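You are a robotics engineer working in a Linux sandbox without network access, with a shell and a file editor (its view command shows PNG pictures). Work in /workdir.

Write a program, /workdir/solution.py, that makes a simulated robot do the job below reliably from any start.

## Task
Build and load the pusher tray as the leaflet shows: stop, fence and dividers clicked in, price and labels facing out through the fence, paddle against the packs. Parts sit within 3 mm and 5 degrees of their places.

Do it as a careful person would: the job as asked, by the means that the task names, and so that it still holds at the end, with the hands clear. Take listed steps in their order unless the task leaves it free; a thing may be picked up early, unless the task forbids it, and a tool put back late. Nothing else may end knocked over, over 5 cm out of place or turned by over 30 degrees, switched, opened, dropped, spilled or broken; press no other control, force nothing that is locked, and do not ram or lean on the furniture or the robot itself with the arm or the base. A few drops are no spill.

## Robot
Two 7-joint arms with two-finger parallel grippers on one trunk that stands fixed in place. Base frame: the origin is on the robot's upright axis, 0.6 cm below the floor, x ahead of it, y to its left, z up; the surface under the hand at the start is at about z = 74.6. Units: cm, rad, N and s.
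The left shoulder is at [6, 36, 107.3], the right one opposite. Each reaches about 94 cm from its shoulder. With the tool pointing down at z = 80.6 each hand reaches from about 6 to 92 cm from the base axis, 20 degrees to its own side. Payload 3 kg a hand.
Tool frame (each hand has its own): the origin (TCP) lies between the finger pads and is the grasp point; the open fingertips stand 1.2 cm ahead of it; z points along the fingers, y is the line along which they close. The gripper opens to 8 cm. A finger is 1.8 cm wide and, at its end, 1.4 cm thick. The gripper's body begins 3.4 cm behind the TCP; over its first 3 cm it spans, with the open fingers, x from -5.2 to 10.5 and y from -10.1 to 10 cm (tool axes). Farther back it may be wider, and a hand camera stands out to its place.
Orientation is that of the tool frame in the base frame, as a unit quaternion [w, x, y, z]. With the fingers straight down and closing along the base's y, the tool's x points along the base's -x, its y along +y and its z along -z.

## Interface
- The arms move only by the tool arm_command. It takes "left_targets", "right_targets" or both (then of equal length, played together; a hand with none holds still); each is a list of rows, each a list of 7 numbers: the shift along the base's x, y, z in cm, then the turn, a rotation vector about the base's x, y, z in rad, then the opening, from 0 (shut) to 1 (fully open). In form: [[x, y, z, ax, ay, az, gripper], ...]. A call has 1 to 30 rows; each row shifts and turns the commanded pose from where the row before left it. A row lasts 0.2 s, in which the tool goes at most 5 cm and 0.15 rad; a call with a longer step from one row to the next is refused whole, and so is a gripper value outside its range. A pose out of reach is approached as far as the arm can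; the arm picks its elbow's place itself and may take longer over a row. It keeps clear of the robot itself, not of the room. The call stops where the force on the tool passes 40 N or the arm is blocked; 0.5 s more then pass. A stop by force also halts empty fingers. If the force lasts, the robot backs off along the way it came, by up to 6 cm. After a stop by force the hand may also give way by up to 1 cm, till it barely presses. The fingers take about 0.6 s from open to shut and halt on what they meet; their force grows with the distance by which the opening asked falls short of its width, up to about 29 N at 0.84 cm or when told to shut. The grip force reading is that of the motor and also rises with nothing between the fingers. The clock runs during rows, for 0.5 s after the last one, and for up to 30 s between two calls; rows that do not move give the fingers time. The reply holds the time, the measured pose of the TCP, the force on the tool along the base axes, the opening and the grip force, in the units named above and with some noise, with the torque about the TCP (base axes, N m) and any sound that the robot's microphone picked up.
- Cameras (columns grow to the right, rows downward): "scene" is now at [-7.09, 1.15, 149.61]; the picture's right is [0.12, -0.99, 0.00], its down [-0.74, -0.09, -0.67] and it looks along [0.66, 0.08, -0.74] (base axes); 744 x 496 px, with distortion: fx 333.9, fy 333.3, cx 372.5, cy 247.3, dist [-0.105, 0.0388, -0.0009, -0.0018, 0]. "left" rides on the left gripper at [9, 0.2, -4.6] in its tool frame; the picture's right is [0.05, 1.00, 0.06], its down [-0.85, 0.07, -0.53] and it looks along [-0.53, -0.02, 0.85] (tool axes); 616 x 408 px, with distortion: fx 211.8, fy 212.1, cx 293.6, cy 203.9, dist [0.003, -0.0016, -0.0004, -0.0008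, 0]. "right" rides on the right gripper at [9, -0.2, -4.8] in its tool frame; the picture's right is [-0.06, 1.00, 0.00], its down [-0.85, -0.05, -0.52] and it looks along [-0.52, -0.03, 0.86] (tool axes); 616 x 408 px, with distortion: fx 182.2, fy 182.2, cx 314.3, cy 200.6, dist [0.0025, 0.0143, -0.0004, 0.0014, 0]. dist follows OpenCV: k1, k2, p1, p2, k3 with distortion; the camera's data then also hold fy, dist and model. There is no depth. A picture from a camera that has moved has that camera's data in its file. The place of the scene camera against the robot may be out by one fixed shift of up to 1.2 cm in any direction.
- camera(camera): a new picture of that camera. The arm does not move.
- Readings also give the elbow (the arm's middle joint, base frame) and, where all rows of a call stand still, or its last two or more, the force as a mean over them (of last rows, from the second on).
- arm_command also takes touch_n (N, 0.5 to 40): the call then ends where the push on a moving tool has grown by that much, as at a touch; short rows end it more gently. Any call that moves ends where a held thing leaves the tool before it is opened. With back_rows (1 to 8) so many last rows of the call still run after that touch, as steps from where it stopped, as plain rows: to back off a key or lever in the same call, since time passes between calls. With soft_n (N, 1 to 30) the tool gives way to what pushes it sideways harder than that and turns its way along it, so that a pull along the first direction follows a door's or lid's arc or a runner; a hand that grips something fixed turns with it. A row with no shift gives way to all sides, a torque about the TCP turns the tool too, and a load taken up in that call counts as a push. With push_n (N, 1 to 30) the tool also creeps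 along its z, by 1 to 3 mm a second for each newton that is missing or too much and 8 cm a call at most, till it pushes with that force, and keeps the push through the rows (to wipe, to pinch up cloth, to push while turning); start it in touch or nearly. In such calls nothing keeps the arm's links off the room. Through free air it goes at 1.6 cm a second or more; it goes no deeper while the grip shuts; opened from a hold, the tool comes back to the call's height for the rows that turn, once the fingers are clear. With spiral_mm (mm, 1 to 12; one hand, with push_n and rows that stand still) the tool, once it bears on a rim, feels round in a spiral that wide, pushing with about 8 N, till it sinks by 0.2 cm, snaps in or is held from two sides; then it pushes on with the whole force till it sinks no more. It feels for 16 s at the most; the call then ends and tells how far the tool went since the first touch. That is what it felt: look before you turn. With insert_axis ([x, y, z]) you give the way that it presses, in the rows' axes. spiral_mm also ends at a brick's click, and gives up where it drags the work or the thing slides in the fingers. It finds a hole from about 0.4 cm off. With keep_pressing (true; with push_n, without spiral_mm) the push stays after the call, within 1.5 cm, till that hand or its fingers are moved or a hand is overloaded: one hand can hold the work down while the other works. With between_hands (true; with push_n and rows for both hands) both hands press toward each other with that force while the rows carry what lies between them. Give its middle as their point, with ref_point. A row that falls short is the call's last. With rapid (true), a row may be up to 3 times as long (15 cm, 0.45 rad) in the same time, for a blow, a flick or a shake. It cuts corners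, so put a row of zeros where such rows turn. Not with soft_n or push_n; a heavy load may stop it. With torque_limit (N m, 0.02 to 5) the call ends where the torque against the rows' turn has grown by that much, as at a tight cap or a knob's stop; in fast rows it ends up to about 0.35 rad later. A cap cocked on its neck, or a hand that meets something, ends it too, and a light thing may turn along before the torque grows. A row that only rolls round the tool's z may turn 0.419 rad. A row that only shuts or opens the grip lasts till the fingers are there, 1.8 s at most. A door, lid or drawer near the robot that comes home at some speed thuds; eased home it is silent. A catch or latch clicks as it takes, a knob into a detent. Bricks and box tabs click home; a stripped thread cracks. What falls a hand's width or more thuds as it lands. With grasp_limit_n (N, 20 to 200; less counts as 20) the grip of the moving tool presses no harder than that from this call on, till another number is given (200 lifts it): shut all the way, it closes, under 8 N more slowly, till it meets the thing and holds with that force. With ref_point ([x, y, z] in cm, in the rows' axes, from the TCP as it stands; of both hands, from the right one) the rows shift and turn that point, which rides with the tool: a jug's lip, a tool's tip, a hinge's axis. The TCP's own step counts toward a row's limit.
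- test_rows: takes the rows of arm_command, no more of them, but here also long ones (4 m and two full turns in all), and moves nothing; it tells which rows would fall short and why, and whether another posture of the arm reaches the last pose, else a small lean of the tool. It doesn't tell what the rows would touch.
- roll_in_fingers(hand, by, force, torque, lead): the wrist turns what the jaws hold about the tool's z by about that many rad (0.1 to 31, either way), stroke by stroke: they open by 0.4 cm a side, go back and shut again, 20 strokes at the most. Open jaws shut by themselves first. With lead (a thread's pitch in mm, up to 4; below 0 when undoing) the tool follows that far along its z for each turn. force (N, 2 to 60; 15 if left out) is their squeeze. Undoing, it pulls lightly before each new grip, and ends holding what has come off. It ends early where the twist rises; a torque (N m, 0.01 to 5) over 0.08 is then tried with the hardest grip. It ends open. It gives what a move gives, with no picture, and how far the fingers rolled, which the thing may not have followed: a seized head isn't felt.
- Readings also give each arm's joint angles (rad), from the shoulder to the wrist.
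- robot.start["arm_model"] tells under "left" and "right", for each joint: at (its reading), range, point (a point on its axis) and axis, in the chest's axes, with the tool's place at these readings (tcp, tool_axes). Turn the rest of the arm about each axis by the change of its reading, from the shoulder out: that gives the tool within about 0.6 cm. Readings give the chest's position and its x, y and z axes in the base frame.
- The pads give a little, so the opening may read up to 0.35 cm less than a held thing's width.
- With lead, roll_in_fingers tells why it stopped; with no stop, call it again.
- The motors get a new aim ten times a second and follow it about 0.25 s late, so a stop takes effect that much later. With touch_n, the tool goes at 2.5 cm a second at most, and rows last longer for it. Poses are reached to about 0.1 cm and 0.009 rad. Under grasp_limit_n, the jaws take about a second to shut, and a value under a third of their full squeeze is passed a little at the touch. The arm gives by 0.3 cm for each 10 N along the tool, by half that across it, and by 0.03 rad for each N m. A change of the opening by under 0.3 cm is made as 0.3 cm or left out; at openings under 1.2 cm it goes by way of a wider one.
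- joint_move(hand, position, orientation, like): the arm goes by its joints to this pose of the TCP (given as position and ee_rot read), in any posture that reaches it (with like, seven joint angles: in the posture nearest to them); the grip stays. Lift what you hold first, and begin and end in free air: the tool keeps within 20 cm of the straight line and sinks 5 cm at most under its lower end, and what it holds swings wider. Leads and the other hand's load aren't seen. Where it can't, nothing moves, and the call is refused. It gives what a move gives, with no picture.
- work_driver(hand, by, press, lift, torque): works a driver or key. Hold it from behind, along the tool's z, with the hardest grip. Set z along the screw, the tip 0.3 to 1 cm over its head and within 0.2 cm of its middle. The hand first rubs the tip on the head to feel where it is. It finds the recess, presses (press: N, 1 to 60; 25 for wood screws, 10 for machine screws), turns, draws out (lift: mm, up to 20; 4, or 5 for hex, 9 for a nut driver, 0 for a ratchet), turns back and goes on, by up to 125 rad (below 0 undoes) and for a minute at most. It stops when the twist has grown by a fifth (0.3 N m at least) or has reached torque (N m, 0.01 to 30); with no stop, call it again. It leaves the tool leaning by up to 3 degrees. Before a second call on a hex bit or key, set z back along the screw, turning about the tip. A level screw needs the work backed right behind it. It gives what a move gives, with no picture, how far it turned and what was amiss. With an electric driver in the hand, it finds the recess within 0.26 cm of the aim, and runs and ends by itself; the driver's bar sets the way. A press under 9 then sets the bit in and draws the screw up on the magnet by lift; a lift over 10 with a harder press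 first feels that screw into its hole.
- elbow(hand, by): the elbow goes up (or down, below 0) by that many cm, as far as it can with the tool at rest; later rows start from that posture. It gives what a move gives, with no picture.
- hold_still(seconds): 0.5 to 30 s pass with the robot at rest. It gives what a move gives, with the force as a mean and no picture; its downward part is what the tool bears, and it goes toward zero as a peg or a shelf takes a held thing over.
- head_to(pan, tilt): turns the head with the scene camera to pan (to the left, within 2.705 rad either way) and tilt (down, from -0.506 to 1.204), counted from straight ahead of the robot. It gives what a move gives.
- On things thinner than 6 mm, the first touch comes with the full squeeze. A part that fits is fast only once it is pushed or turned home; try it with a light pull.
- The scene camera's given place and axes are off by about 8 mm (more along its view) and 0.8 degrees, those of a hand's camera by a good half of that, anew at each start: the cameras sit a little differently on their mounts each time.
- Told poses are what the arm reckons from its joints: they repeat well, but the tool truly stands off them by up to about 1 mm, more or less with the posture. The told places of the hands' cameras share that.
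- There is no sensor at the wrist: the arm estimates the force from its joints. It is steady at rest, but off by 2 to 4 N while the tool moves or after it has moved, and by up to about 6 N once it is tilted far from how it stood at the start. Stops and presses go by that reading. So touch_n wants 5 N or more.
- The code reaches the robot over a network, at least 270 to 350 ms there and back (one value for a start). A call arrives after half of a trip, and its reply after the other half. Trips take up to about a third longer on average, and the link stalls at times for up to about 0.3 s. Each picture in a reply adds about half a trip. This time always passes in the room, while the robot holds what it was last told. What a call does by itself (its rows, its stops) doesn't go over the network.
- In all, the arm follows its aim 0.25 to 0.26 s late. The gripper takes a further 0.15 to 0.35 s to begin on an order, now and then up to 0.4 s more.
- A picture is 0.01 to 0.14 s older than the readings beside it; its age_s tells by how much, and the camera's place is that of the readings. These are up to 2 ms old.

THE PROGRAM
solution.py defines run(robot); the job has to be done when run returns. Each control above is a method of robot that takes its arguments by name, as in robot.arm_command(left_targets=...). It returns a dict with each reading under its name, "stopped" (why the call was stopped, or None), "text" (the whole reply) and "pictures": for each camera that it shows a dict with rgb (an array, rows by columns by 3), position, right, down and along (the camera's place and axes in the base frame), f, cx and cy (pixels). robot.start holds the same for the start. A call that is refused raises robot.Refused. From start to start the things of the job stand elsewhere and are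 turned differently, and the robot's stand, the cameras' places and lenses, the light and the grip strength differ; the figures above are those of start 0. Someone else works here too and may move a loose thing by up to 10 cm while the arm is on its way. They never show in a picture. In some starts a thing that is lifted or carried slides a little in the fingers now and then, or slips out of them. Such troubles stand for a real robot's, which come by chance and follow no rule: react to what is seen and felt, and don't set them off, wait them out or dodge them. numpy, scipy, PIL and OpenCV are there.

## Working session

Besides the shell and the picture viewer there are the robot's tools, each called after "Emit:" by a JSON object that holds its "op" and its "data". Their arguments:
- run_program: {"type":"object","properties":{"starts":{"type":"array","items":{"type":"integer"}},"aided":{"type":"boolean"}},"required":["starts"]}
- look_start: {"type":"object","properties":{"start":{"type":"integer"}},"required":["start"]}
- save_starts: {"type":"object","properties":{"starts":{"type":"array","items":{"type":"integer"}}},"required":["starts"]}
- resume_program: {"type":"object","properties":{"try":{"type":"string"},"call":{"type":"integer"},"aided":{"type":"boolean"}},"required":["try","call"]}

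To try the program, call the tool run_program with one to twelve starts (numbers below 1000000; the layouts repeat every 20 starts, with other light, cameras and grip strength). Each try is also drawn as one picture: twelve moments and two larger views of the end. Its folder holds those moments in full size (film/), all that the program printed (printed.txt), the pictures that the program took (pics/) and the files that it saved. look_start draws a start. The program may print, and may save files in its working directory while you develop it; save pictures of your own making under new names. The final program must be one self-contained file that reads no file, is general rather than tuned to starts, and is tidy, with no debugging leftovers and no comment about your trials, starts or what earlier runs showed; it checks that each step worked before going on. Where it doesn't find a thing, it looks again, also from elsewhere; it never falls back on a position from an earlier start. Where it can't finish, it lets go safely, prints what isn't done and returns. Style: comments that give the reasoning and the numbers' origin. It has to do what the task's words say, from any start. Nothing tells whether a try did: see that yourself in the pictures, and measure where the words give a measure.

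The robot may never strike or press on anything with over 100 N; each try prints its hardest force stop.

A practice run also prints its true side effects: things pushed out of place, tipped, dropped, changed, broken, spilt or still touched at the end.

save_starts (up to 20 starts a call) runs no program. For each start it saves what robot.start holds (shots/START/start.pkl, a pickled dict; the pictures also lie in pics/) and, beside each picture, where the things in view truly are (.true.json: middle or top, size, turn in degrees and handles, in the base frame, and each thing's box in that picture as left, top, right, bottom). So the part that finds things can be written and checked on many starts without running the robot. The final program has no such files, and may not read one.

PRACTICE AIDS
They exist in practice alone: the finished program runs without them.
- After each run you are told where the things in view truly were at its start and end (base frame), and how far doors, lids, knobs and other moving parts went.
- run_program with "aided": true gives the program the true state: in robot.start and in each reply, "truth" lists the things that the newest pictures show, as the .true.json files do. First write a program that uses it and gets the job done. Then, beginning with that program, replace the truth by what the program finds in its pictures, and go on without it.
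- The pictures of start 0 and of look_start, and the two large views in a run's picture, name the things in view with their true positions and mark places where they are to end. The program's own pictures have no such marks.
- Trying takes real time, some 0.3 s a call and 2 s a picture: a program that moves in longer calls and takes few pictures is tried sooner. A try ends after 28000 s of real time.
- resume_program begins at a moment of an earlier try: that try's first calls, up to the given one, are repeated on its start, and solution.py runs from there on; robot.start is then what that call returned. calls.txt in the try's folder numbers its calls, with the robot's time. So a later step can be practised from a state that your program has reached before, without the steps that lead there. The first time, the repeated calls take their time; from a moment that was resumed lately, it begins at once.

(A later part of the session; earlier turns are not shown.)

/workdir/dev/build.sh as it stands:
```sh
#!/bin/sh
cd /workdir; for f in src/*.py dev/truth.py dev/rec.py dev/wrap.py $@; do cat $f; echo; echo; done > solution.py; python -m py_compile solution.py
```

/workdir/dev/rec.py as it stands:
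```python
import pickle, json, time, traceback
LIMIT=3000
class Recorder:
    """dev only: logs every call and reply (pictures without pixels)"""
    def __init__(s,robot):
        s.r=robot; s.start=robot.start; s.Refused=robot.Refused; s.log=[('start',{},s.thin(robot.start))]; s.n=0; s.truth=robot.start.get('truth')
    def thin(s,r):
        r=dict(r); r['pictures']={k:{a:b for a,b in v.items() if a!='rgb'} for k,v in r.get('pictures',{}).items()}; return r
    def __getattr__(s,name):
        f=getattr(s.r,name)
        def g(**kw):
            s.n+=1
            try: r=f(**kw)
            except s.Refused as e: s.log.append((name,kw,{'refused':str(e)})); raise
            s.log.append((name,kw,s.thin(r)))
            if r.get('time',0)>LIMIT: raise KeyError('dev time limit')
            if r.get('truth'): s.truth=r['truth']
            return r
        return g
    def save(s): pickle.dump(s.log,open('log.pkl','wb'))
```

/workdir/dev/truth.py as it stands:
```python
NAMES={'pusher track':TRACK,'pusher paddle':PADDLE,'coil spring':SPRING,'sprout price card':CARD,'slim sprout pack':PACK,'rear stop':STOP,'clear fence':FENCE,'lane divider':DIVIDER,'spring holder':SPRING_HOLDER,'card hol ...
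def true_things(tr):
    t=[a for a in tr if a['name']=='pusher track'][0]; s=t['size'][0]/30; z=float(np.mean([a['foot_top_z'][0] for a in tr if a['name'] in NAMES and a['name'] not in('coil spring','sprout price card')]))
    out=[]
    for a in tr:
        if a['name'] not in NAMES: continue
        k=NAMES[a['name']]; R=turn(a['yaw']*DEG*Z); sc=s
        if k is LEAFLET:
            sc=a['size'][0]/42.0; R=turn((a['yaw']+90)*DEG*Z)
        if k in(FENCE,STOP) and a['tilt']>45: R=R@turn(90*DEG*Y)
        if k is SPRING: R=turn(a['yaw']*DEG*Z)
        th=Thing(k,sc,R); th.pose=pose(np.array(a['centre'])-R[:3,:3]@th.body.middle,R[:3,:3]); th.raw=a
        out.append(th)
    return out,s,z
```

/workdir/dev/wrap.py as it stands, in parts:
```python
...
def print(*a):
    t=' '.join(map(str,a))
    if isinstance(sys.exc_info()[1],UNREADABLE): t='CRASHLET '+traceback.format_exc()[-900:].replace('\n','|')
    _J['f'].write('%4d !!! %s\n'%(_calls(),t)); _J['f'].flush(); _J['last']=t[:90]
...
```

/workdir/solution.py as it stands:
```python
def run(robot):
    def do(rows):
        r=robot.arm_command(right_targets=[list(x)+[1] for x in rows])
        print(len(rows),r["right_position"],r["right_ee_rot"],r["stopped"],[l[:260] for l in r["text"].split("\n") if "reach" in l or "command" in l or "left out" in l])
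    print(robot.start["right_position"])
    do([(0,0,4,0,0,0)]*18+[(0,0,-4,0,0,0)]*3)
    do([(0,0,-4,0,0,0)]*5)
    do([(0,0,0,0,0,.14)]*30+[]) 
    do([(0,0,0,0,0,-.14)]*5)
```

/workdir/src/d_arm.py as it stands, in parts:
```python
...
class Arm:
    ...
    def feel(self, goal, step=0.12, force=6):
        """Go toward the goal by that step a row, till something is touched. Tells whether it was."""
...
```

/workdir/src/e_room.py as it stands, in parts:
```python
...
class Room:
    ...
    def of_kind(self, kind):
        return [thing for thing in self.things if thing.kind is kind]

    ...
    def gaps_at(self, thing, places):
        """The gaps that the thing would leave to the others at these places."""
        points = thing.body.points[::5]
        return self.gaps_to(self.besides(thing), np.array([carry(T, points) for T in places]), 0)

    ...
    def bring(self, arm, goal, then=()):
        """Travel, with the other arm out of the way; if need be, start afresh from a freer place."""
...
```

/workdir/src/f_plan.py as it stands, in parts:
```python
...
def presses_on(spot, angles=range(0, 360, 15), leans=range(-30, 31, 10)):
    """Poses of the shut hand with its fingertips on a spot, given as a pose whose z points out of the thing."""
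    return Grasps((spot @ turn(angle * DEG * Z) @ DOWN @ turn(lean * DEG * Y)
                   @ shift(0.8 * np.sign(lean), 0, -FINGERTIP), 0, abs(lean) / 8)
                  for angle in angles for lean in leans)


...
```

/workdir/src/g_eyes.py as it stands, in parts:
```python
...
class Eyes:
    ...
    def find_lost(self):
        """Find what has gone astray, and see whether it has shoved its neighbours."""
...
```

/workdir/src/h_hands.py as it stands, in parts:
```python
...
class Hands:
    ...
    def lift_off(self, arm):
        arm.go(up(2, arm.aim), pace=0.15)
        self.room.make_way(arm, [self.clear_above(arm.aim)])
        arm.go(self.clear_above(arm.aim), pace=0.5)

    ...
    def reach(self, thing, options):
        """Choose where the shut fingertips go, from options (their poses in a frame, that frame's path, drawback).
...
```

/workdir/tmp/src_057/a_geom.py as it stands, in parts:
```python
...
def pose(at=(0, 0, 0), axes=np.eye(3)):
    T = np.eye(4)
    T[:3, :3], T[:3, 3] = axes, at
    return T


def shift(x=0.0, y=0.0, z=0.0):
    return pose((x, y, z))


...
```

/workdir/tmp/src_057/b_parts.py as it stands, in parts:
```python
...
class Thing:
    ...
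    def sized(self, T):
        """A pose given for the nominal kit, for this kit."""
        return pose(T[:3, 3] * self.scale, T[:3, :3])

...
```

```bash
cd /workdir && head -qn1 dev/*.py | grep '^#' | cut -c1-110 | head -40; grep -l DIVIDER dev/*.py; cat dev/wrap.py | head -60
```

```text
# replay of a run that has no log: arms are rebuilt from the cameras' places
# c.py RUN:START hand from to
# dev only: lets loads fall, to practise the recovery
# planner-only runs: dry.py FIRST LAST (seed; layout = seed%20)
# planner-only runs with the watcher moving and both dividers lying on their sides in odd blocks
# final true offsets (track frame) in aided runs
# judge end positions: name: track, paddle, spring, card, pack x3, stop, fence, div x2 (x y)
# dev helpers: load the sources, truth -> things
# mkres.py RUN:START call 'python body using job,room,hands,eyes' -> tmp/res.py (append to the dev build)
# near.py RUN:START name from to [size] : plain crops round the true place of a thing in each picture
# true pack offsets over time (track frame) in aided runs
# show.py RUN:START kind call[,call..] [kind calls ...]  -> overlays of the state after these calls
# dev-only measuring bench: parametric models + hand-eye, numeric Jacobians
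# ---- dev wrapper: log, compare with the truth where given (never used for control)
dev/dry.py
dev/dry2.py
dev/truth.py
# ---- dev wrapper: log, compare with the truth where given (never used for control)
import sys
_run=run; _J={}
_init=Job.__init__
def _i(self,robot): _J['job']=self; _init(self,robot)
Job.__init__=_i
_print=print
def print(*a):
    t=' '.join(map(str,a))
    if isinstance(sys.exc_info()[1],UNREADABLE): t='CRASHLET '+traceback.format_exc()[-900:].replace('\n','|')
    _J['f'].write('%4d !!! %s\n'%(_calls(),t)); _J['f'].flush(); _J['last']=t[:90]
def _calls(): return sum(1 for l in _J['r'].log if l[0] not in('test_rows','start'))
def _true():
    tr=_J['r'].truth
    if not tr: return []
    for a in tr:
        if a['name']=='pusher track': _J['tr']=a
    return true_things([a for a in tr if a['name']!='pusher track']+[_J['tr']])[0] if 'tr' in _J else []
def _err(th):
    c=[t for t in _true() if t.kind is th.kind]
    if not c: return ''
    t=min(c,key=lambda t:np.linalg.norm(t.middle-th.middle))
    return ' err(%.2f %.2f %.2f|%.0f t%d)'%(*(th.middle-t.middle),th.off(t.pose)[1]/DEG,t.raw['tilt'])
def note(what,thing,seen,*v):
    t=[l[2]['time'] for l in _J['r'].log[-6:] if 'time' in l[2]]
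    s='%4d %5.0f %-8s %-13s'%(_calls(),t[-1] if t else 0,what,thing.kind.name if thing else '')
    if seen: s+=' sup %.2f'%seen.support+(' mer %.2f'%seen.merit if what=='search' else ' moved %.2f %.1f'%(seen.off(thing.pose)[0],seen.off(thing.pose)[1]/DEG))+_err(seen)
    _J['f'].write(s+' '+' '.join('%.2f'%x for x in v)+'\n'); _J['f'].flush()
    job=_J['job']; _J['states'].append((len(_J['r'].log),_calls(),what,job.room.things.index(thing) if thing in job.room.things else None,_state(job),seen.pose if seen else None))
def _state(job):
    R=job.room; ix=lambda t:R.things.index(t) if t in R.things else None
    return dict(things=[(t.kind.name,t.scale,t.pose,ix(t.base)) for t in R.things],table=R.table,footing=R.footing,unseen=R.unseen,cams={n:c.error for n,c in job.eyes.cameras.items()},
        arms=[(ix(a.load),a.hold,a.gripped,a.aim,a.opening) for a in R.arms],seats={ix(t):s for t,s in job.seats.items()})
_att=Job.attempt
def _a(self,step,*a): note('STEP '+step.__name__,None,None,time.process_time()); _save(); return _att(self,step,*a)
Job.attempt=_a
def _save(): _J['r'].save(); pickle.dump(_J['states'],open('states.pkl','wb'))
def run(robot):
    _J.update(r=Recorder(robot),f=open('notes.txt','w'),states=[])
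    try: _run(_J['r'])
    except Exception: print('CRASH',traceback.format_exc()[-900:].replace('\n','|'))
    _print(_J.get('last'))
    note('END',None,None,time.process_time()); _save()
```

```bash
cd /workdir && cat > dev/tip.py <<'E'
# dev only: tips the dividers over, then does only their steps
def _tip(job):
    R,H=job.room,job.hands
    ds=R.of_kind(DIVIDER)
    for d in ds:
        if abs(d.pose[2,2])<.7 or getattr(d,'tried',0): continue
        d.tried=1
        for side in sorted((1,-1),key=lambda s:-R.gaps_at(d,[d.pose@shift(y=4*s)])[0]):
            if R.gaps_at(d,[d.pose@shift(y=y*side) for y in(2,4,6)]).min()<.3: continue
            spot=d.sized(shift(0,-side*2.2,4.4))
            arm,tools=H.reach(d,[(presses_on(spot,(90,270),(0,)),[d.pose],0)])
            arm.opening=0; R.bring(arm,up(6,tools[0])); arm.feel(tools[0],step=.4)
            arm.go(pose(side*3.2*d.pose[:3,1])@arm.aim,pace=.1); H.lift_off(arm)
            R.lost.append(d); job.eyes.find_lost(); print('TIPPED',d.pose[2,:3].round(1)); break
_steps=Job.steps
Job.steps=lambda s:_steps(s)[:1]+[('tip',_tip,s)]+_steps(s)[7:9]
E
sh dev/build.sh dev/tip.py
```

```text
(no output)
```

Emit:
{"op": "run_program", "data": {"starts": [0,8,10,13,16,18], "aided": true}}

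```text
start 0: the program ran to its end; ended at 439 s after 207 calls; force stops 0; side effects: none; picture: runs/063_start0/film.png
truly, at the start (base frame, cm): pusher track middle [60.4, -0.3, 75.6], turned -83.0 degrees; pusher paddle middle [78.4, -19.4, 78.1], turned 46.0 degrees; coil spring middle [63.2, -31.2, 76.6], turned 59.0 degrees; sprout price card middle [75.1, 23.2, 77.6], turned -34.0 degrees; slim sprout pack middle [50.5, -27.5, 79.3], turned 103.0 degrees; slim sprout pack middle [60.1, 25.0, 79.3], turned -77.0 degrees; slim sprout pack middle [45.5, 35.7, 79.3], turned -173.0 degrees; rear stop middle [78.8, -30.3, 75.4], turned -10.0 degrees; clear fence middle [44.3, 22.5, 75.2], turned -92.0 degrees; lane divider middle [44.7, -2.6, 77.3], turned -85.0 degrees; lane divider middle [49.3, -5.3, 77.3], turned -93.0 degrees; spring holder middle [63.2, -31.2, 75.4], turned -121.0 degrees; card holder middle [75.0, 23.1, 75.4], turned -34.0 degrees; leaflet middle [91.3, -6.2, 88.7], turned -76.0 degrees
truly, at the end (base frame, cm): pusher track middle [60.4, -0.3, 75.6], turned -83.0 degrees; pusher paddle middle [78.4, -19.4, 78.1], turned 46.0 degrees; coil spring middle [63.2, -31.2, 76.6], turned 59.0 degrees; sprout price card middle [75.1, 23.2, 77.6], turned -34.0 degrees; slim sprout pack middle [50.5, -27.5, 79.3], turned 103.0 degrees; slim sprout pack middle [60.1, 25.0, 79.3], turned -77.0 degrees; slim sprout pack middle [45.5, 35.7, 79.3], turned -173.0 degrees; rear stop middle [78.8, -30.3, 75.4], turned -10.0 degrees; clear fence middle [44.3, 22.5, 75.2], turned -92.0 degrees; lane divider middle [55.0, 0.2, 77.9], turned -83.0 degrees; lane divider middle [65.5, 1.5, 77.9], turned -83.0 degrees; plum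 middle [36.9, 89.8, 77.6], turned 3.0 degrees; plum middle [43.6, 91.3, 77.6], turned 93.0 degrees
The tray is built and loaded.

start 8: the program ran to its end; ended at 355 s after 168 calls; force stops 0; side effects: none; picture: runs/063_start8/film.png
truly, at the start (base frame, cm): pusher track middle [51.4, 3.5, 74.0], turned -93.0 degrees; pusher paddle middle [60.3, -15.4, 76.4], turned -35.0 degrees; coil spring middle [50.5, -25.3, 74.9], turned 88.0 degrees; sprout price card middle [39.4, -25.3, 75.9], turned -120.0 degrees; slim sprout pack middle [74.4, 28.4, 77.5], turned 124.0 degrees; slim sprout pack middle [53.6, 25.0, 77.5], turned 88.0 degrees; slim sprout pack middle [60.0, 40.9, 77.5], turned 44.0 degrees; rear stop middle [38.9, 28.1, 73.8], turned 40.0 degrees; clear fence middle [58.1, -42.2, 73.6], turned 41.0 degrees; lane divider middle [34.5, 5.6, 75.6], turned -101.0 degrees; lane divider middle [39.8, 1.1, 75.6], turned -83.0 degrees; spring holder middle [50.5, -25.3, 73.8], turned -92.0 degrees; card holder middle [39.2, -25.2, 73.8], turned -120.0 degrees; leaflet middle [82.3, -3.4, 86.7], turned -98.0 degrees
truly, at the end (base frame, cm): pusher track middle [51.4, 3.5, 74.0], turned -93.0 degrees; pusher paddle middle [60.3, -15.4, 76.4], turned -35.0 degrees; coil spring middle [50.5, -25.3, 74.9], turned 88.0 degrees; sprout price card middle [39.4, -25.3, 75.9], turned -120.0 degrees; slim sprout pack middle [74.4, 28.4, 77.5], turned 124.0 degrees; slim sprout pack middle [53.6, 25.0, 77.5], turned 88.0 degrees; slim sprout pack middle [60.0, 40.9, 77.5], turned 44.0 degrees; rear stop middle [38.9, 28.1, 73.8], turned 40.0 degrees; clear fence middle [58.1, -42.2, 73.6], turned 41.0 degrees; lane divider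 middle [46.4, 4.9, 76.2], turned 87.0 degrees; lane divider middle [56.5, 4.4, 76.2], turned -93.0 degrees
The tray is built and loaded.

start 10: the program ran to its end; ended at 436 s after 193 calls; force stops 0; side effects: none; picture: runs/063_start10/film.png
truly, at the start (base frame, cm): pusher track middle [64.5, 7.7, 75.4], turned -86.0 degrees; pusher paddle middle [77.0, 27.0, 77.9], turned 5.0 degrees; coil spring middle [63.4, -25.2, 76.4], turned 84.0 degrees; sprout price card middle [62.9, 33.8, 77.4], turned -137.0 degrees; slim sprout pack middle [73.0, -17.0, 79.0], turned -135.0 degrees; slim sprout pack middle [55.7, 45.7, 79.0], turned -133.0 degrees; slim sprout pack middle [54.8, -19.0, 79.0], turned -65.0 degrees; rear stop middle [74.1, -36.8, 75.3], turned -112.0 degrees; clear fence middle [46.6, 23.4, 75.1], turned 100.0 degrees; lane divider middle [50.2, -2.9, 77.1], turned -97.0 degrees; lane divider middle [54.7, 3.0, 77.1], turned -89.0 degrees; spring holder middle [63.4, -25.2, 75.3], turned -96.0 degrees; card holder middle [63.0, 33.7, 75.3], turned -137.0 degrees
truly, at the end (base frame, cm): pusher track middle [64.5, 7.8, 75.4], turned -86.0 degrees; pusher paddle middle [77.0, 27.0, 77.9], turned 5.0 degrees; coil spring middle [63.4, -25.2, 76.4], turned 84.0 degrees; sprout price card middle [62.9, 33.8, 77.4], turned -137.0 degrees; slim sprout pack middle [73.0, -17.0, 79.0], turned -135.0 degrees; slim sprout pack middle [55.7, 45.7, 79.0], turned -133.0 degrees; slim sprout pack middle [54.8, -19.0, 79.0], turned -65.0 degrees; rear stop middle [74.1, -36.8, 75.3], turned -112.0 degrees; clear fence middle [46.6, 23.4, 75.1], turned 100.0 degrees; lane divider middle [59.3, 8.5, 77.7], turned -86.0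 degrees; lane divider middle [69.6, 9.3, 77.7], turned -86.0 degrees
The tray is built and loaded.

start 13: the program ran to its end; ended at 384 s after 175 calls; force stops 0; side effects: none; picture: runs/063_start13/film.png
truly, at the start (base frame, cm): pusher track middle [51.9, -7.4, 74.9], turned -71.0 degrees; pusher paddle middle [60.7, 29.2, 77.4], turned -15.0 degrees; coil spring middle [44.5, -32.1, 75.8], turned 70.0 degrees; sprout price card middle [64.9, 20.6, 76.9], turned 26.0 degrees; slim sprout pack middle [34.9, -38.0, 78.4], turned -91.0 degrees; slim sprout pack middle [54.4, 13.8, 78.4], turned -53.0 degrees; slim sprout pack middle [63.8, -39.3, 78.4], turned -97.0 degrees; rear stop middle [43.8, 21.9, 74.7], turned -109.0 degrees; clear fence middle [41.5, -45.5, 74.5], turned 84.0 degrees; lane divider middle [33.0, -3.8, 76.5], turned -95.0 degrees; lane divider middle [38.9, -13.8, 76.5], turned -81.0 degrees; spring holder middle [44.5, -32.1, 74.7], turned -108.0 degrees; leaflet middle [80.5, -16.0, 86.7], turned -102.0 degrees; card holder middle [64.9, 20.7, 74.7], turned 26.0 degrees
truly, at the end (base frame, cm): pusher track middle [51.9, -7.5, 74.9], turned -71.0 degrees; pusher paddle middle [60.7, 29.2, 77.4], turned -15.0 degrees; coil spring middle [44.5, -32.1, 75.8], turned 70.0 degrees; sprout price card middle [64.9, 20.6, 76.9], turned 26.0 degrees; slim sprout pack middle [34.9, -38.0, 78.4], turned -91.0 degrees; slim sprout pack middle [54.4, 13.8, 78.4], turned -53.0 degrees; slim sprout pack middle [63.8, -39.3, 78.4], turned -97.0 degrees; rear stop middle [43.8, 21.9, 74.7], turned -109.0 degrees; clear fence middle [41.5, -45.5, 74.5], turned 84.0 degrees; lane divider middle [46.7, -8.1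, 77.1], turned 109.0 degrees; lane divider middle [56.4, -4.8, 77.1], turned -71.0 degrees; plum middle [51.6, 84.2, 77.0], turned -12.0 degrees; plum middle [58.4, 83.8, 77.0], turned 78.0 degrees
The tray is built and loaded.

start 16: the program ran to its end; ended at 491 s after 222 calls; force stops 0; side effects: none; picture: runs/063_start16/film.png
truly, at the start (base frame, cm): pusher track middle [62.3, -0.7, 75.8], turned -62.0 degrees; pusher paddle middle [49.2, -31.1, 78.5], turned 31.0 degrees; coil spring middle [63.9, -35.8, 76.9], turned 94.0 degrees; sprout price card middle [61.5, 22.2, 78.0], turned -9.0 degrees; slim sprout pack middle [80.5, -24.6, 79.6], turned 19.0 degrees; slim sprout pack middle [52.3, 25.9, 79.6], turned -80.0 degrees; slim sprout pack middle [63.5, 45.9, 79.6], turned -139.0 degrees; rear stop middle [41.9, 23.6, 75.7], turned -57.0 degrees; clear fence middle [75.8, -35.5, 75.5], turned -37.0 degrees; lane divider middle [47.0, -13.3, 77.6], turned -90.0 degrees; lane divider middle [52.8, -7.4, 77.6], turned -76.0 degrees; spring holder middle [63.9, -35.8, 75.7], turned -86.0 degrees; card holder middle [61.5, 22.1, 75.7], turned -9.0 degrees; leaflet middle [85.4, 8.1, 88.6], turned -76.0 degrees
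truly, at the end (base frame, cm): pusher track middle [62.3, -0.7, 75.8], turned -63.0 degrees; pusher paddle middle [49.2, -31.1, 78.5], turned 31.0 degrees; coil spring middle [63.9, -35.8, 76.9], turned 94.0 degrees; sprout price card middle [61.5, 22.2, 78.0], turned -9.0 degrees; slim sprout pack middle [80.5, -24.6, 79.6], turned 19.0 degrees; slim sprout pack middle [52.3, 25.9, 79.6], turned -80.0 degrees; slim sprout pack middle [63.5, 45.9, 79.6], turned -139.0 degrees; rear stop middle [41.9, 23.6, 75.7], turned -57.0 degrees; clear fence middle [75.8, -35.5, 75.5], turned -37.0 degrees; lane divider middle [57.0, -2.1, 78.2], turned -63.0 degrees; lane divider middle [66.5, 2.8, 78.2], turned -63.0 degrees; plum middle [34.0, 84.1, 77.9], turned 5.0 degrees; plum middle [40.6, 85.8, 77.9], turned 96.0 degrees; plum middle [38.9, 92.4, 77.9], turned -101.0 degrees
The tray is built and loaded.

start 18: the program ran to its end; ended at 515 s after 231 calls; force stops 0; side effects: none; picture: runs/063_start18/film.png
truly, at the start (base frame, cm): pusher track middle [76.4, -10.8, 75.7], turned 79.0 degrees; pusher paddle middle [72.6, -30.1, 78.3], turned -110.0 degrees; coil spring middle [59.7, -36.6, 76.7], turned -132.0 degrees; sprout price card middle [80.8, 20.6, 77.8], turned -34.0 degrees; slim sprout pack middle [53.5, -30.1, 79.5], turned -104.0 degrees; slim sprout pack middle [70.8, 9.1, 79.5], turned 16.0 degrees; slim sprout pack middle [78.6, 32.6, 79.5], turned 0.0 degrees; rear stop middle [68.8, 23.9, 75.5], turned 115.0 degrees; clear fence middle [70.6, -42.9, 75.3], turned 62.0 degrees; lane divider middle [65.5, -8.6, 77.4], turned -110.0 degrees; lane divider middle [53.9, -4.1, 77.4], turned -113.0 degrees; spring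 holder middle [59.7, -36.6, 75.5], turned -129.0 degrees; card holder middle [80.7, 20.5, 75.5], turned -34.0 degrees; leaflet middle [94.7, -24.3, 87.2], turned -109.0 degrees
truly, at the end (base frame, cm): pusher track middle [76.4, -10.7, 75.7], turned 79.0 degrees; pusher paddle middle [72.6, -30.1, 78.3], turned -110.0 degrees; coil spring middle [59.7, -36.6, 76.7], turned -132.0 degrees; sprout price card middle [80.8, 20.6, 77.8], turned -34.0 degrees; slim sprout pack middle [53.5, -30.1, 79.5], turned -104.0 degrees; slim sprout pack middle [70.8, 9.0, 79.5], turned 17.0 degrees; slim sprout pack middle [78.6, 32.6, 79.5], turned 0.0 degrees; rear stop middle [68.8, 23.9, 75.5], turned 115.0 degrees; clear fence middle [70.6, -42.9, 75.3], turned 62.0 degrees; lane divider middle [70.9, -10.8, 78.1], turned -101.0 degrees; lane divider middle [81.5, -13.0, 78.1], turned -101.0 degrees
The tray is built and loaded.
```

```bash
cd /workdir && for d in runs/063_*; do echo $d $(grep '!!!' $d/notes.txt | cut -c1-60 | tr '\n' ';'); done | cut -c1-330; python - <<'E'
import pickle,glob
for d in sorted(glob.glob('/workdir/runs/063*')):
    log=pickle.load(open(d+'/log.pkl','rb')); print(d[-11:],sum('out of reach' in r.get('text','') and n!='test_rows' for n,k,r in log),sum('refused' in r for n,k,r in log),end='; ')
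E
sh dev/final.sh; awk 'length>120' solution.py; sed -n '/    def travel/,$p' src/e_room.py; rm -rf tmp/src_064; cp -r src tmp/src_064
```

```text
runs/063_start0 61 !!! TIPPED [-0. 1. -0.1]; 198 !!! The tray is built and loaded.;
runs/063_start10 60 !!! TIPPED [ 0. 1. -0.1]; 147 !!! Trouble: the divider does not sit in the fingers as; 185 !!! The tray is built and loaded.;
runs/063_start13 65 !!! TIPPED [-0. 1. -0.1]; 168 !!! The tray is built and loaded.;
runs/063_start16 69 !!! TIPPED [-0. 1. -0.1]; 213 !!! The tray is built and loaded.;
runs/063_start18 63 !!! TIPPED [-0. 1. -0.1]; 78 !!! TIPPED [-0. 1. -0.1]; 221 !!! The tray is built and loaded.;
runs/063_start8 64 !!! TIPPED [ 0. 1. -0.1]; 161 !!! The tray is built and loaded.;
/063_start0 0 0; 063_start10 0 0; 063_start13 0 0; 063_start16 0 0; 063_start18 0 0; /063_start8 0 0;   2519  17147 138632 solution.py
    def travel(self, arm, goal, then=(), roughly=False):
        """Take the arm to the goal. Tells whether there is a way, and it reaches the poses meant to follow."""
        route = self.route(arm, goal)
        if not route:
            return False
        lifted, over, postures = route
        pace, stopped = 0.5 if arm.load else 0.8, None
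        if lifted[2, 3] > arm.aim[2, 3] or not arm.load and abs(arm.width - arm.opening) > 0.3:
            stopped = arm.go(lifted, pace=pace)
        if stopped is FELL_SHORT:       # held down by the other arm, it may still have a clear way from where it is
            across = np.linspace(arm.joints, postures[0], 25)
            gaps = self.passing_gaps(arm, arm.forward(across)[0], across)[:, 0]
            stopped = None if gaps.min() > min(gaps[0] - 0.3, PASSING) else stopped
        stopped = stopped or arm.swing(postures, over)
        if not stopped and over[2, 3] > goal[2, 3]:
            stopped = arm.go(goal, pace=pace)
        distance, angle = apart(arm.pose, goal)
        if stopped and stopped is not FELL_SHORT:
            raise Trouble(stopped)
        if distance > 1 or angle > 3 * DEG:
            arm.aim = arm.pose
            arm.shunned += [goal, *then]
            if not roughly or distance > 10:
                raise Trouble(FELL_SHORT)
        return not then or arm.can_follow(then)

    def give_way(self, arm):
        """Park the arm; but a load stays over the table, and only goes up and aside. Tells whether the arm moved."""
        if not arm.load:
            return not arm.parked() and self.travel(arm, arm.parking)
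        aside = unit((55, 25 * arm.side, self.table + 35) - arm.aim[:3, 3])
        goals = [pose(far * way) @ arm.aim for way in (aside, Z) for far in (12, 6)]
        gaps = self.passing_gaps(arm, goals, arm.postures(goals)[0]).min(axis=1)
        return any(gap > PASSING and self.travel(arm, goal) for goal, gap in zip(goals, gaps))

    def park(self, arm):
        """If the way is barred, the other arm gives way first; else this one feels its way up."""
        for _ in range(4):
            if arm.parked() or self.travel(arm, arm.parking):
                return
            if not self.give_way(self.other(arm)):
                arm.feel(shift(z=6) @ arm.aim, step=0.5, force=10)
            elif self.other(arm).load:
                raise Trouble("the arms were in each other's way")
        raise Trouble(f"the {arm.name} arm has no way out")

    def make_way(self, arm, tools):
        """Park the other arm if it is near any of these tool poses."""
        joints = arm.postures(tools)[0]
        if not self.other(arm).load and self.gaps_to_other_arm(arm, *arm.balls(tools, joints, OPEN)).min() < PASSING:
            self.park(self.other(arm))

    def bring(self, arm, goal, then=()):
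        """Travel, with the other arm out of the way; if need be, start afresh from a freer place."""
        self.make_way(arm, [goal, *then])
        for first in (None, self.other(arm), arm):
            if first and not first.load:
                self.park(first)
            elif first is arm:
                self.give_way(arm)
            if self.travel(arm, goal, then):
                return
        arm.shunned += [goal, *then]
        raise Trouble(f"the {arm.name} arm has no clear way")
```

```bash
cd /workdir && python - <<'E'
import pickle,glob,numpy as np
e=[]
for d in sorted(glob.glob('/workdir/runs/0[456]*')):
    try: log=pickle.load(open(d+'/log.pkl','rb'))
    except Exception: continue
    e+=[np.linalg.norm(np.subtract(k['position'],r[k['hand']+'_position'])) for n,k,r in log if n=='joint_move' and 'text' in r and not r['stopped']]
print(len(e),np.sort(e)[-6:])
E
```

```text
10995 [0.27308604 0.27449801 0.28277123 0.28701142 0.2977699  0.29959616]
```

Emit:
{"op": "run_program", "data": {"starts": [500,501,502,503,504,505,506,507,508,509]}}

```text
start 500: the program ran to its end; ended at 1277 s after 673 calls; force stops 0; side effects: none; picture: runs/064_start500/film.png
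truly, at the start (base frame, cm): pusher track middle [60.4, -0.3, 75.6], turned -83.0 degrees; pusher paddle middle [78.4, -19.4, 78.1], turned 46.0 degrees; coil spring middle [63.2, -31.2, 76.6], turned 59.0 degrees; sprout price card middle [75.1, 23.2, 77.6], turned -34.0 degrees; slim sprout pack middle [50.5, -27.5, 79.3], turned 103.0 degrees; slim sprout pack middle [60.1, 25.0, 79.3], turned -77.0 degrees; slim sprout pack middle [45.5, 35.7, 79.3], turned -173.0 degrees; rear stop middle [78.8, -30.3, 75.4], turned -10.0 degrees; clear fence middle [44.3, 22.5, 75.2], turned -92.0 degrees; lane divider middle [44.7, -2.6, 77.3], turned -85.0 degrees; lane divider middle [49.3, -5.3, 77.3], turned -93.0 degrees; spring holder middle [63.2, -31.2, 75.4], turned -121.0 degrees; card holder middle [75.0, 23.1, 75.4], turned -34.0 degrees; leaflet middle [91.3, -6.2, 88.7], turned -76.0 degrees
truly, at the end (base frame, cm): pusher track middle [60.5, -0.1, 75.6], turned -82.0 degrees; pusher paddle middle [60.9, -3.4, 79.3], turned -83.0 degrees; coil spring middle [61.0, -4.1, 78.3], turned 97.0 degrees; sprout price card middle [58.7, 13.4, 79.2], turned -172.0 degrees; slim sprout pack middle [60.4, 1.3, 81.2], turned -173.0 degrees; slim sprout pack middle [59.1, 10.5, 81.2], turned -172.0 degrees; slim sprout pack middle [59.6, 5.7, 81.2], turned -173.0 degrees; rear stop middle [62.0, -11.6, 76.9], turned -82.0 degrees; clear fence middle [58.7, 13.3, 77.4], turned -83.0 degrees; lane divider middle [55.1, 0.4, 77.9], turned -82.0 degrees; lane divider middle [65.6, 1.8, 77.9], turned -82.0 degrees; plum middle [36.9, 89.8, 77.6], turned 3.0 degrees; plum middle [43.6, 91.3, 77.6], turned 93.0 degrees
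Trouble: the divider does not go into its seat
The tray is built and loaded.

start 501: the program ran to its end; ended at 1045 s after 599 calls; force stops 0; side effects: none; picture: runs/064_start501/film.png
truly, at the start (base frame, cm): pusher track middle [44.3, -5.5, 74.1], turned -81.0 degrees; pusher paddle middle [63.8, -25.8, 76.7], turned -41.0 degrees; coil spring middle [41.6, -30.0, 75.1], turned 99.0 degrees; sprout price card middle [44.5, 21.4, 76.2], turned -74.0 degrees; slim sprout pack middle [56.7, 20.3, 77.8], turned 26.0 degrees; slim sprout pack middle [27.0, -22.2, 77.8], turned -92.0 degrees; slim sprout pack middle [54.1, 33.5, 77.8], turned -99.0 degrees; rear stop middle [52.4, -30.6, 73.9], turned 73.0 degrees; clear fence middle [38.5, 20.0, 73.7], turned 10.0 degrees; lane divider middle [27.5, -4.1, 75.8], turned -95.0 degrees; lane divider middle [32.4, -12.5, 75.8], turned -88.0 degrees; spring holder middle [41.6, -30.0, 73.9], turned -81.0 degrees; card holder middle [44.4, 21.3, 73.9], turned -74.0 degrees; leaflet middle [74.7, 6.3, 85.7], turned -97.0 degrees
truly, at the end (base frame, cm): pusher track middle [44.3, -5.3, 74.1], turned -81.0 degrees; pusher paddle middle [44.8, -8.6, 77.8], turned -81.0 degrees; coil spring middle [44.9, -9.3, 76.8], turned 99.0 degrees; sprout price card middle [42.1, 8.0, 77.8], turned -171.0 degrees; slim sprout pack middle [42.6, 5.1, 79.7], turned -171.0 degrees; slim sprout pack middle [44.1, -4.0, 79.7], turned -171.0 degrees; slim sprout pack middle [43.3, 0.5, 79.7], turned -171.0 degrees; rear stop middle [46.1, -16.7, 75.4], turned -81.0 degrees; clear fence middle [42.2, 8.0, 75.9], turned 99.0 degrees; lane divider middle [38.9, -5.0, 76.4], turned -81.0 degrees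; lane divider middle [49.3, -3.3, 76.4], turned -81.0 degrees; plum middle [47.5, 89.7, 76.1], turned 81.0 degrees
The tray is built and loaded.

start 502: the program ran to its end; ended at 1354 s after 688 calls; force stops 0; side effects: none; picture: runs/064_start502/film.png
truly, at the start (base frame, cm): pusher track middle [55.9, -15.8, 74.5], turned -109.0 degrees; pusher paddle middle [74.0, 26.7, 77.0], turned -111.0 degrees; coil spring middle [48.8, -38.5, 75.5], turned 89.0 degrees; sprout price card middle [58.8, -38.3, 76.6], turned 76.0 degrees; slim sprout pack middle [71.8, 5.0, 78.2], turned 64.0 degrees; slim sprout pack middle [54.7, 7.2, 78.2], turned -51.0 degrees; slim sprout pack middle [34.6, -30.8, 78.2], turned 78.0 degrees; rear stop middle [64.3, -46.1, 74.3], turned 111.0 degrees; clear fence middle [44.5, 6.9, 74.1], turned -59.0 degrees; lane divider middle [37.0, -12.0, 76.2], turned -86.0 degrees; lane divider middle [43.4, -15.5, 76.2], turned -108.0 degrees; spring holder middle [48.8, -38.5, 74.3], turned -91.0 degrees; card holder middle [59.0, -38.4, 74.3], turned 76.0 degrees
truly, at the end (base frame, cm): pusher track middle [56.0, -15.5, 74.5], turned -108.0 degrees; pusher paddle middle [55.0, -18.7, 78.2], turned -110.0 degrees; coil spring middle [54.8, -19.4, 77.2], turned -110.0 degrees; sprout price card middle [60.3, -2.7, 78.1], turned 162.0 degrees; slim sprout pack middle [56.5, -14.2, 80.1], turned 160.0 degrees; slim sprout pack middle [59.4, -5.4, 80.1], turned 162.0 degrees; slim sprout pack middle [57.9, -9.9, 80.1], turned 160.0 degrees; rear stop middle [52.4, -26.5, 75.8], turned -108.0 degrees; clear fence middle [60.2, -2.7, 76.3], turned 72.0 degrees; lane divider middle [51.4, -12.8, 76.8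], turned -108.0 degrees; lane divider middle [61.4, -16.1, 76.8], turned -108.0 degrees; plum middle [60.6, 78.1, 76.5], turned -16.0 degrees; spring holder middle [48.8, -38.5, 74.3], turned -91.0 degrees
Trouble: stopped (left hand): the held thing left the tool; the commanded pose is now the measured one
The tray is built and loaded.

start 503: the program ran to its end; ended at 1365 s after 721 calls; force stops 0; side effects: none; picture: runs/064_start503/film.png
truly, at the start (base frame, cm): pusher track middle [72.9, -3.4, 75.6], turned 102.0 degrees; pusher paddle middle [83.4, -32.8, 78.4], turned 178.0 degrees; coil spring middle [62.7, -25.3, 76.7], turned -81.0 degrees; sprout price card middle [79.2, 40.5, 77.9], turned 66.0 degrees; slim sprout pack middle [79.9, 24.1, 79.7], turned -103.0 degrees; slim sprout pack middle [70.6, 23.8, 79.7], turned 140.0 degrees; slim sprout pack middle [53.2, -30.7, 79.7], turned -132.0 degrees; rear stop middle [63.5, -39.6, 75.5], turned -93.0 degrees; clear fence middle [56.6, 22.9, 75.2], turned -40.0 degrees; lane divider middle [48.9, 7.1, 77.5], turned -88.0 degrees; lane divider middle [55.2, -4.2, 77.5], turned -90.0 degrees; spring holder middle [62.7, -25.3, 75.5], turned -82.0 degrees; card holder middle [79.4, 40.4, 75.5], turned 66.0 degrees
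truly, at the end (base frame, cm): pusher track middle [73.0, -3.7, 75.6], turned 101.0 degrees; pusher paddle middle [72.3, -0.2, 79.7], turned 101.0 degrees; coil spring middle [72.2, 0.6, 78.7], turned -79.0 degrees; sprout price card middle [75.9, -18.2, 79.6], turned 12.0 degrees; slim sprout pack middle [75.1, -15.1, 81.8], turned 11.0 degrees; slim sprout pack middle [73.3, -5.2, 81.8], turned 11.0 degrees; slim sprout pack middle [74.2, -10.0, 81.8], turned 11.0 degrees; rear stop middle [70.5, 8.6, 77.1], turned -79.0 degrees; clear fence middle [75.9, -18.2, 77.6], turned 101.0 degrees; lane divider middle [78.9, -3.9, 78.1], turned -79.0 degrees; lane divider middle [67.6, -6.1, 78.1], turned -79.0 degrees
The tray is built and loaded.

start 504: the program ran to its end; ended at 1368 s after 696 calls; force stops 0; side effects: none; picture: runs/064_start504/film.png
truly, at the start (base frame, cm): pusher track middle [57.0, -1.7, 75.8], turned -113.0 degrees; pusher paddle middle [69.8, 35.4, 78.6], turned 55.0 degrees; coil spring middle [48.3, -28.0, 76.9], turned 88.0 degrees; sprout price card middle [37.5, -23.7, 78.1], turned -110.0 degrees; slim sprout pack middle [74.9, 21.2, 79.8], turned 179.0 degrees; slim sprout pack middle [55.4, 23.2, 79.8], turned -138.0 degrees; slim sprout pack middle [62.1, -24.8, 79.8], turned -67.0 degrees; rear stop middle [48.2, -40.6, 75.6], turned -165.0 degrees; clear fence middle [41.3, 28.2, 75.4], turned 120.0 degrees; lane divider middle [36.8, 3.3, 77.6], turned -94.0 degrees; lane divider middle [43.7, 4.1, 77.6], turned -96.0 degrees; leaflet middle [81.3, -9.0, 88.6], turned -92.0 degrees; spring holder middle [48.3, -28.0, 75.6], turned -92.0 degrees; card holder middle [37.4, -23.7, 75.6], turned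 -110.0 degrees
truly, at the end (base frame, cm): pusher track middle [57.1, -1.3, 75.8], turned -113.0 degrees; pusher paddle middle [55.7, -4.7, 79.9], turned -113.0 degrees; coil spring middle [55.4, -5.3, 78.8], turned 67.0 degrees; sprout price card middle [63.0, 12.3, 79.8], turned 157.0 degrees; slim sprout pack middle [57.6, 0.1, 81.9], turned 157.0 degrees; slim sprout pack middle [61.6, 9.5, 81.9], turned 157.0 degrees; slim sprout pack middle [59.6, 4.6, 81.9], turned 157.0 degrees; rear stop middle [52.1, -13.0, 77.2], turned -113.0 degrees; clear fence middle [63.0, 12.3, 77.8], turned 67.0 degrees; lane divider middle [52.3, 2.2, 78.3], turned -113.0 degrees; lane divider middle [62.9, -2.5, 78.3], turned -113.0 degrees
The tray is built and loaded.

start 505: the program ran to its end; ended at 1559 s after 800 calls; force stops 0; side effects: none; picture: runs/064_start505/film.png
truly, at the start (base frame, cm): pusher track middle [66.4, -9.7, 74.3], turned -75.0 degrees; pusher paddle middle [69.6, -30.8, 76.9], turned -145.0 degrees; coil spring middle [62.9, -35.7, 75.3], turned 103.0 degrees; sprout price card middle [55.4, 25.0, 76.4], turned 28.0 degrees; slim sprout pack middle [57.1, 14.2, 78.1], turned 128.0 degrees; slim sprout pack middle [49.9, -35.4, 78.1], turned 121.0 degrees; slim sprout pack middle [55.8, 35.0, 78.1], turned -124.0 degrees; rear stop middle [81.0, -44.0, 74.1], turned 157.0 degrees; clear fence middle [42.1, 16.5, 73.9], turned -79.0 degrees; lane divider middle [45.7, -10.5, 76.0], turned -86.0 degrees; lane divider middle [54.0, -4.1, 76.0], turned -80.0 degrees; card holder middle [55.4, 24.9, 74.1], turned 28.0 degrees; spring holder middle [62.9, -35.7, 74.1], turned -80.0 degrees; leaflet middle [89.0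, -8.2, 85.7], turned -75.0 degrees
truly, at the end (base frame, cm): pusher track middle [66.4, -9.5, 74.3], turned -75.0 degrees; pusher paddle middle [67.4, -12.8, 78.2], turned -75.0 degrees; coil spring middle [67.5, -13.6, 77.1], turned -75.0 degrees; sprout price card middle [62.7, 4.0, 78.1], turned -165.0 degrees; slim sprout pack middle [66.0, -8.2, 80.1], turned -165.0 degrees; slim sprout pack middle [63.4, 1.1, 80.1], turned -165.0 degrees; slim sprout pack middle [64.8, -3.6, 80.1], turned -165.0 degrees; rear stop middle [69.6, -21.1, 75.6], turned -75.0 degrees; clear fence middle [62.7, 4.0, 76.1], turned 105.0 degrees; lane divider middle [60.8, -9.8, 76.6], turned -75.0 degrees; lane divider middle [71.4, -6.9, 76.6], turned -75.0 degrees; plum middle [41.3, 80.6, 76.3], turned 0.0 degrees; plum middle [48.0, 81.7, 76.3], turned 91.0 degrees; plum middle [46.8, 88.4, 76.3], turned -106.0 degrees
Trouble: stopped in row 1 (right hand): the held thing left the tool; the commanded pose is now the measured one
Trouble: there is no way to take the spring to its place as it lies
Trouble: there is no way to take the spring to its place as it lies
Trouble: there is no way to take the spring to its place as it lies
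Trouble: the pack does not go into its seat
The tray is built and loaded.

start 506: the program ran to its end; ended at 1403 s after 728 calls; force stops 0; side effects: none; picture: runs/064_start506/film.png
truly, at the start (base frame, cm): pusher track middle [56.0, 1.2, 75.1], turned -81.0 degrees; pusher paddle middle [59.6, -26.7, 77.9], turned 53.0 degrees; coil spring middle [45.4, -30.8, 76.2], turned 90.0 degrees; sprout price card middle [52.7, 25.9, 77.4], turned -92.0 degrees; slim sprout pack middle [60.3, 24.8, 79.1], turned 93.0 degrees; slim sprout pack middle [34.5, -29.5, 79.1], turned -90.0 degrees; slim sprout pack middle [53.0, 39.8, 79.1], turned -60.0 degrees; rear stop middle [59.2, -36.0, 74.9], turned 40.0 degrees; clear fence middle [36.3, 19.7, 74.7], turned 153.0 degrees; lane divider middle [37.0, -9.1, 76.9], turned -95.0 degrees; lane divider middle [43.7, -0.3, 76.9], turned -85.0 degrees; card holder middle [52.5, 25.9, 74.9], turned -92.0 degrees; spring holder middle [45.4, -30.8, 74.9], turned -90.0 degrees; leaflet middle [81.0, 5.5, 87.1], turned -93.0 degrees
truly, at the end (base frame, cm): pusher track middle [56.0, 1.4, 75.1], turned -81.0 degrees; pusher paddle middle [56.6, -2.1, 79.2], turned -81.0 degrees; coil spring middle [56.7, -2.8, 78.1], turned 99.0 degrees; sprout price card middle [53.5, 16.0, 79.1], turned -171.0 degrees; slim sprout pack middle [54.1, 12.8, 81.2], turned -171.0 degrees; slim sprout pack middle [55.7, 2.9, 81.2], turned -171.0 degrees; slim sprout pack middle [55.0, 7.8, 81.2], turned -171.0 degrees; rear stop middle [58.0, -11.0, 76.5], turned -81.0 degrees; clear fence middle [53.6, 16.0, 77.1], turned -81.0 degrees; lane divider middle [50.1, 1.8, 77.6], turned -81.0 degrees; lane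 divider middle [61.5, 3.6, 77.6], turned -81.0 degrees
Trouble: stopped in row 5 (right hand): the held thing left the tool; the commanded pose is now the measured one
Trouble: stopped in row 6 (left hand): the held thing left the tool; the commanded pose is now the measured one
The tray is built and loaded.

start 507: the program ran to its end; ended at 1428 s after 709 calls; force stops 0; side effects: none; picture: runs/064_start507/film.png
truly, at the start (base frame, cm): pusher track middle [48.0, -9.2, 74.1], turned -93.0 degrees; pusher paddle middle [51.7, -31.0, 76.8], turned 113.0 degrees; coil spring middle [40.5, -34.7, 75.2], turned 95.0 degrees; sprout price card middle [33.4, -34.8, 76.3], turned -68.0 degrees; slim sprout pack middle [55.5, 12.8, 78.0], turned 0.0 degrees; slim sprout pack middle [49.0, 22.0, 78.0], turned 23.0 degrees; slim sprout pack middle [57.9, 34.4, 78.0], turned -110.0 degrees; rear stop middle [32.6, 16.7, 74.0], turned -120.0 degrees; clear fence middle [60.3, -40.2, 73.7], turned 97.0 degrees; lane divider middle [28.0, -13.9, 75.9], turned -91.0 degrees; lane divider middle [32.4, -4.5, 75.9], turned -92.0 degrees; spring holder middle [40.5, -34.7, 74.0], turned -85.0 degrees; card holder middle [33.2, -34.8, 74.0], turned -68.0 degrees; leaflet middle [71.5, -5.4, 85.5], turned -92.0 degrees
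truly, at the end (base frame, cm): pusher track middle [48.0, -9.1, 74.1], turned -93.0 degrees; pusher paddle middle [47.8, -12.6, 78.1], turned -93.0 degrees; coil spring middle [47.8, -13.3, 77.0], turned 87.0 degrees; sprout price card middle [48.7, 5.0, 78.0], turned 177.0 degrees; slim sprout pack middle [48.7, 2.1, 80.0], turned 177.0 degrees; slim sprout pack middle [47.8, -7.6, 80.0], turned 177.0 degrees; slim sprout pack middle [48.2, -2.9, 80.0], turned 177.0 degrees; rear stop middle [47.3, -21.3, 75.5], turned -93.0 degrees; clear fence middle [48.8, 5.1, 76.0], turned -93.0 degrees; lane divider middle [42.5, -7.6, 76.6], turned -93.0 degrees; lane divider middle [53.6, -8.2, 76.6], turned -93.0 degrees; plum middle [43.6, 85.4, 76.1], turned -10.0 degrees; plum middle [50.4, 85.4, 76.1], turned 81.0 degrees
Trouble: the divider does not go into its seat
Trouble: the divider does not go into its seat
Trouble: the divider does not go into its seat
The tray is built and loaded.

start 508: the program ran to its end; ended at 1343 s after 684 calls; force stops 0; side effects: none; picture: runs/064_start508/film.png
truly, at the start (base frame, cm): pusher track middle [51.4, 3.5, 74.0], turned -93.0 degrees; pusher paddle middle [60.3, -15.4, 76.4], turned -35.0 degrees; coil spring middle [50.5, -25.3, 74.9], turned 88.0 degrees; sprout price card middle [39.4, -25.3, 75.9], turned -120.0 degrees; slim sprout pack middle [74.4, 28.4, 77.5], turned 124.0 degrees; slim sprout pack middle [53.6, 25.0, 77.5], turned 88.0 degrees; slim sprout pack middle [60.0, 40.9, 77.5], turned 44.0 degrees; rear stop middle [38.9, 28.1, 73.8], turned 40.0 degrees; clear fence middle [58.1, -42.2, 73.6], turned 41.0 degrees; lane divider middle [34.5, 5.6, 75.6], turned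 -101.0 degrees; lane divider middle [39.8, 1.1, 75.6], turned -83.0 degrees; spring holder middle [50.5, -25.3, 73.8], turned -92.0 degrees; leaflet middle [82.3, -3.4, 86.7], turned -98.0 degrees; card holder middle [39.2, -25.2, 73.8], turned -120.0 degrees
truly, at the end (base frame, cm): pusher track middle [51.5, 3.7, 74.0], turned -92.0 degrees; pusher paddle middle [51.3, 0.6, 77.5], turned -92.0 degrees; coil spring middle [51.3, -0.1, 76.6], turned 88.0 degrees; sprout price card middle [52.1, 16.6, 77.5], turned 178.0 degrees; slim sprout pack middle [51.6, 5.2, 79.3], turned 178.0 degrees; slim sprout pack middle [51.8, 13.9, 79.3], turned 178.0 degrees; slim sprout pack middle [51.8, 9.5, 79.3], turned 178.0 degrees; rear stop middle [51.1, -7.3, 75.2], turned -92.0 degrees; clear fence middle [52.0, 16.6, 75.7], turned 88.0 degrees; lane divider middle [46.5, 5.0, 76.2], turned -92.0 degrees; lane divider middle [56.6, 4.6, 76.2], turned 88.0 degrees
The tray is built and loaded.

start 509: the program ran to its end; ended at 1250 s after 669 calls; force stops 0; side effects: none; picture: runs/064_start509/film.png
truly, at the start (base frame, cm): pusher track middle [55.8, 5.5, 74.5], turned 80.0 degrees; pusher paddle middle [32.6, -15.1, 77.2], turned -15.0 degrees; coil spring middle [43.6, -21.5, 75.5], turned 60.0 degrees; sprout price card middle [63.3, 40.9, 76.7], turned 17.0 degrees; slim sprout pack middle [80.0, 27.9, 78.5], turned -164.0 degrees; slim sprout pack middle [66.5, 28.0, 78.5], turned -90.0 degrees; slim sprout pack middle [57.4, -22.5, 78.5], turned -48.0 degrees; rear stop middle [46.3, 33.4, 74.3], turned -156.0 degrees; clear fence middle [53.8, -35.2, 74.1], turned -131.0 degrees; lane divider middle [35.9, 15.3,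 76.3], turned -99.0 degrees; lane divider middle [43.2, 11.3, 76.3], turned -103.0 degrees; card holder middle [63.3, 40.8, 74.3], turned 17.0 degrees; spring holder middle [43.6, -21.5, 74.3], turned -120.0 degrees; leaflet middle [78.6, -7.2, 87.0], turned -100.0 degrees
truly, at the end (base frame, cm): pusher track middle [55.8, 5.3, 74.5], turned 80.0 degrees; pusher paddle middle [56.4, 8.9, 78.5], turned 79.0 degrees; coil spring middle [56.6, 9.7, 77.4], turned 79.0 degrees; sprout price card middle [53.2, -9.1, 78.4], turned -11.0 degrees; slim sprout pack middle [55.5, 3.9, 80.5], turned -11.0 degrees; slim sprout pack middle [54.5, -0.9, 80.5], turned -11.0 degrees; slim sprout pack middle [53.7, -6.0, 80.5], turned -10.0 degrees; rear stop middle [58.0, 17.6, 75.9], turned -100.0 degrees; clear fence middle [53.1, -9.0, 76.4], turned 79.0 degrees; lane divider middle [61.2, 3.1, 76.9], turned -100.0 degrees; lane divider middle [49.9, 5.1, 76.9], turned -100.0 degrees; lemon name plate middle [38.9, -91.7, 79.1], turned -100.0 degrees; kiwi name plate middle [43.8, -92.6, 80.2], turned -100.0 degrees; lime name plate middle [34.1, -90.9, 78.0], turned -100.0 degrees; avocado name plate middle [29.2, -90.0, 76.9], turned -100.0 degrees
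The tray is built and loaded.
```

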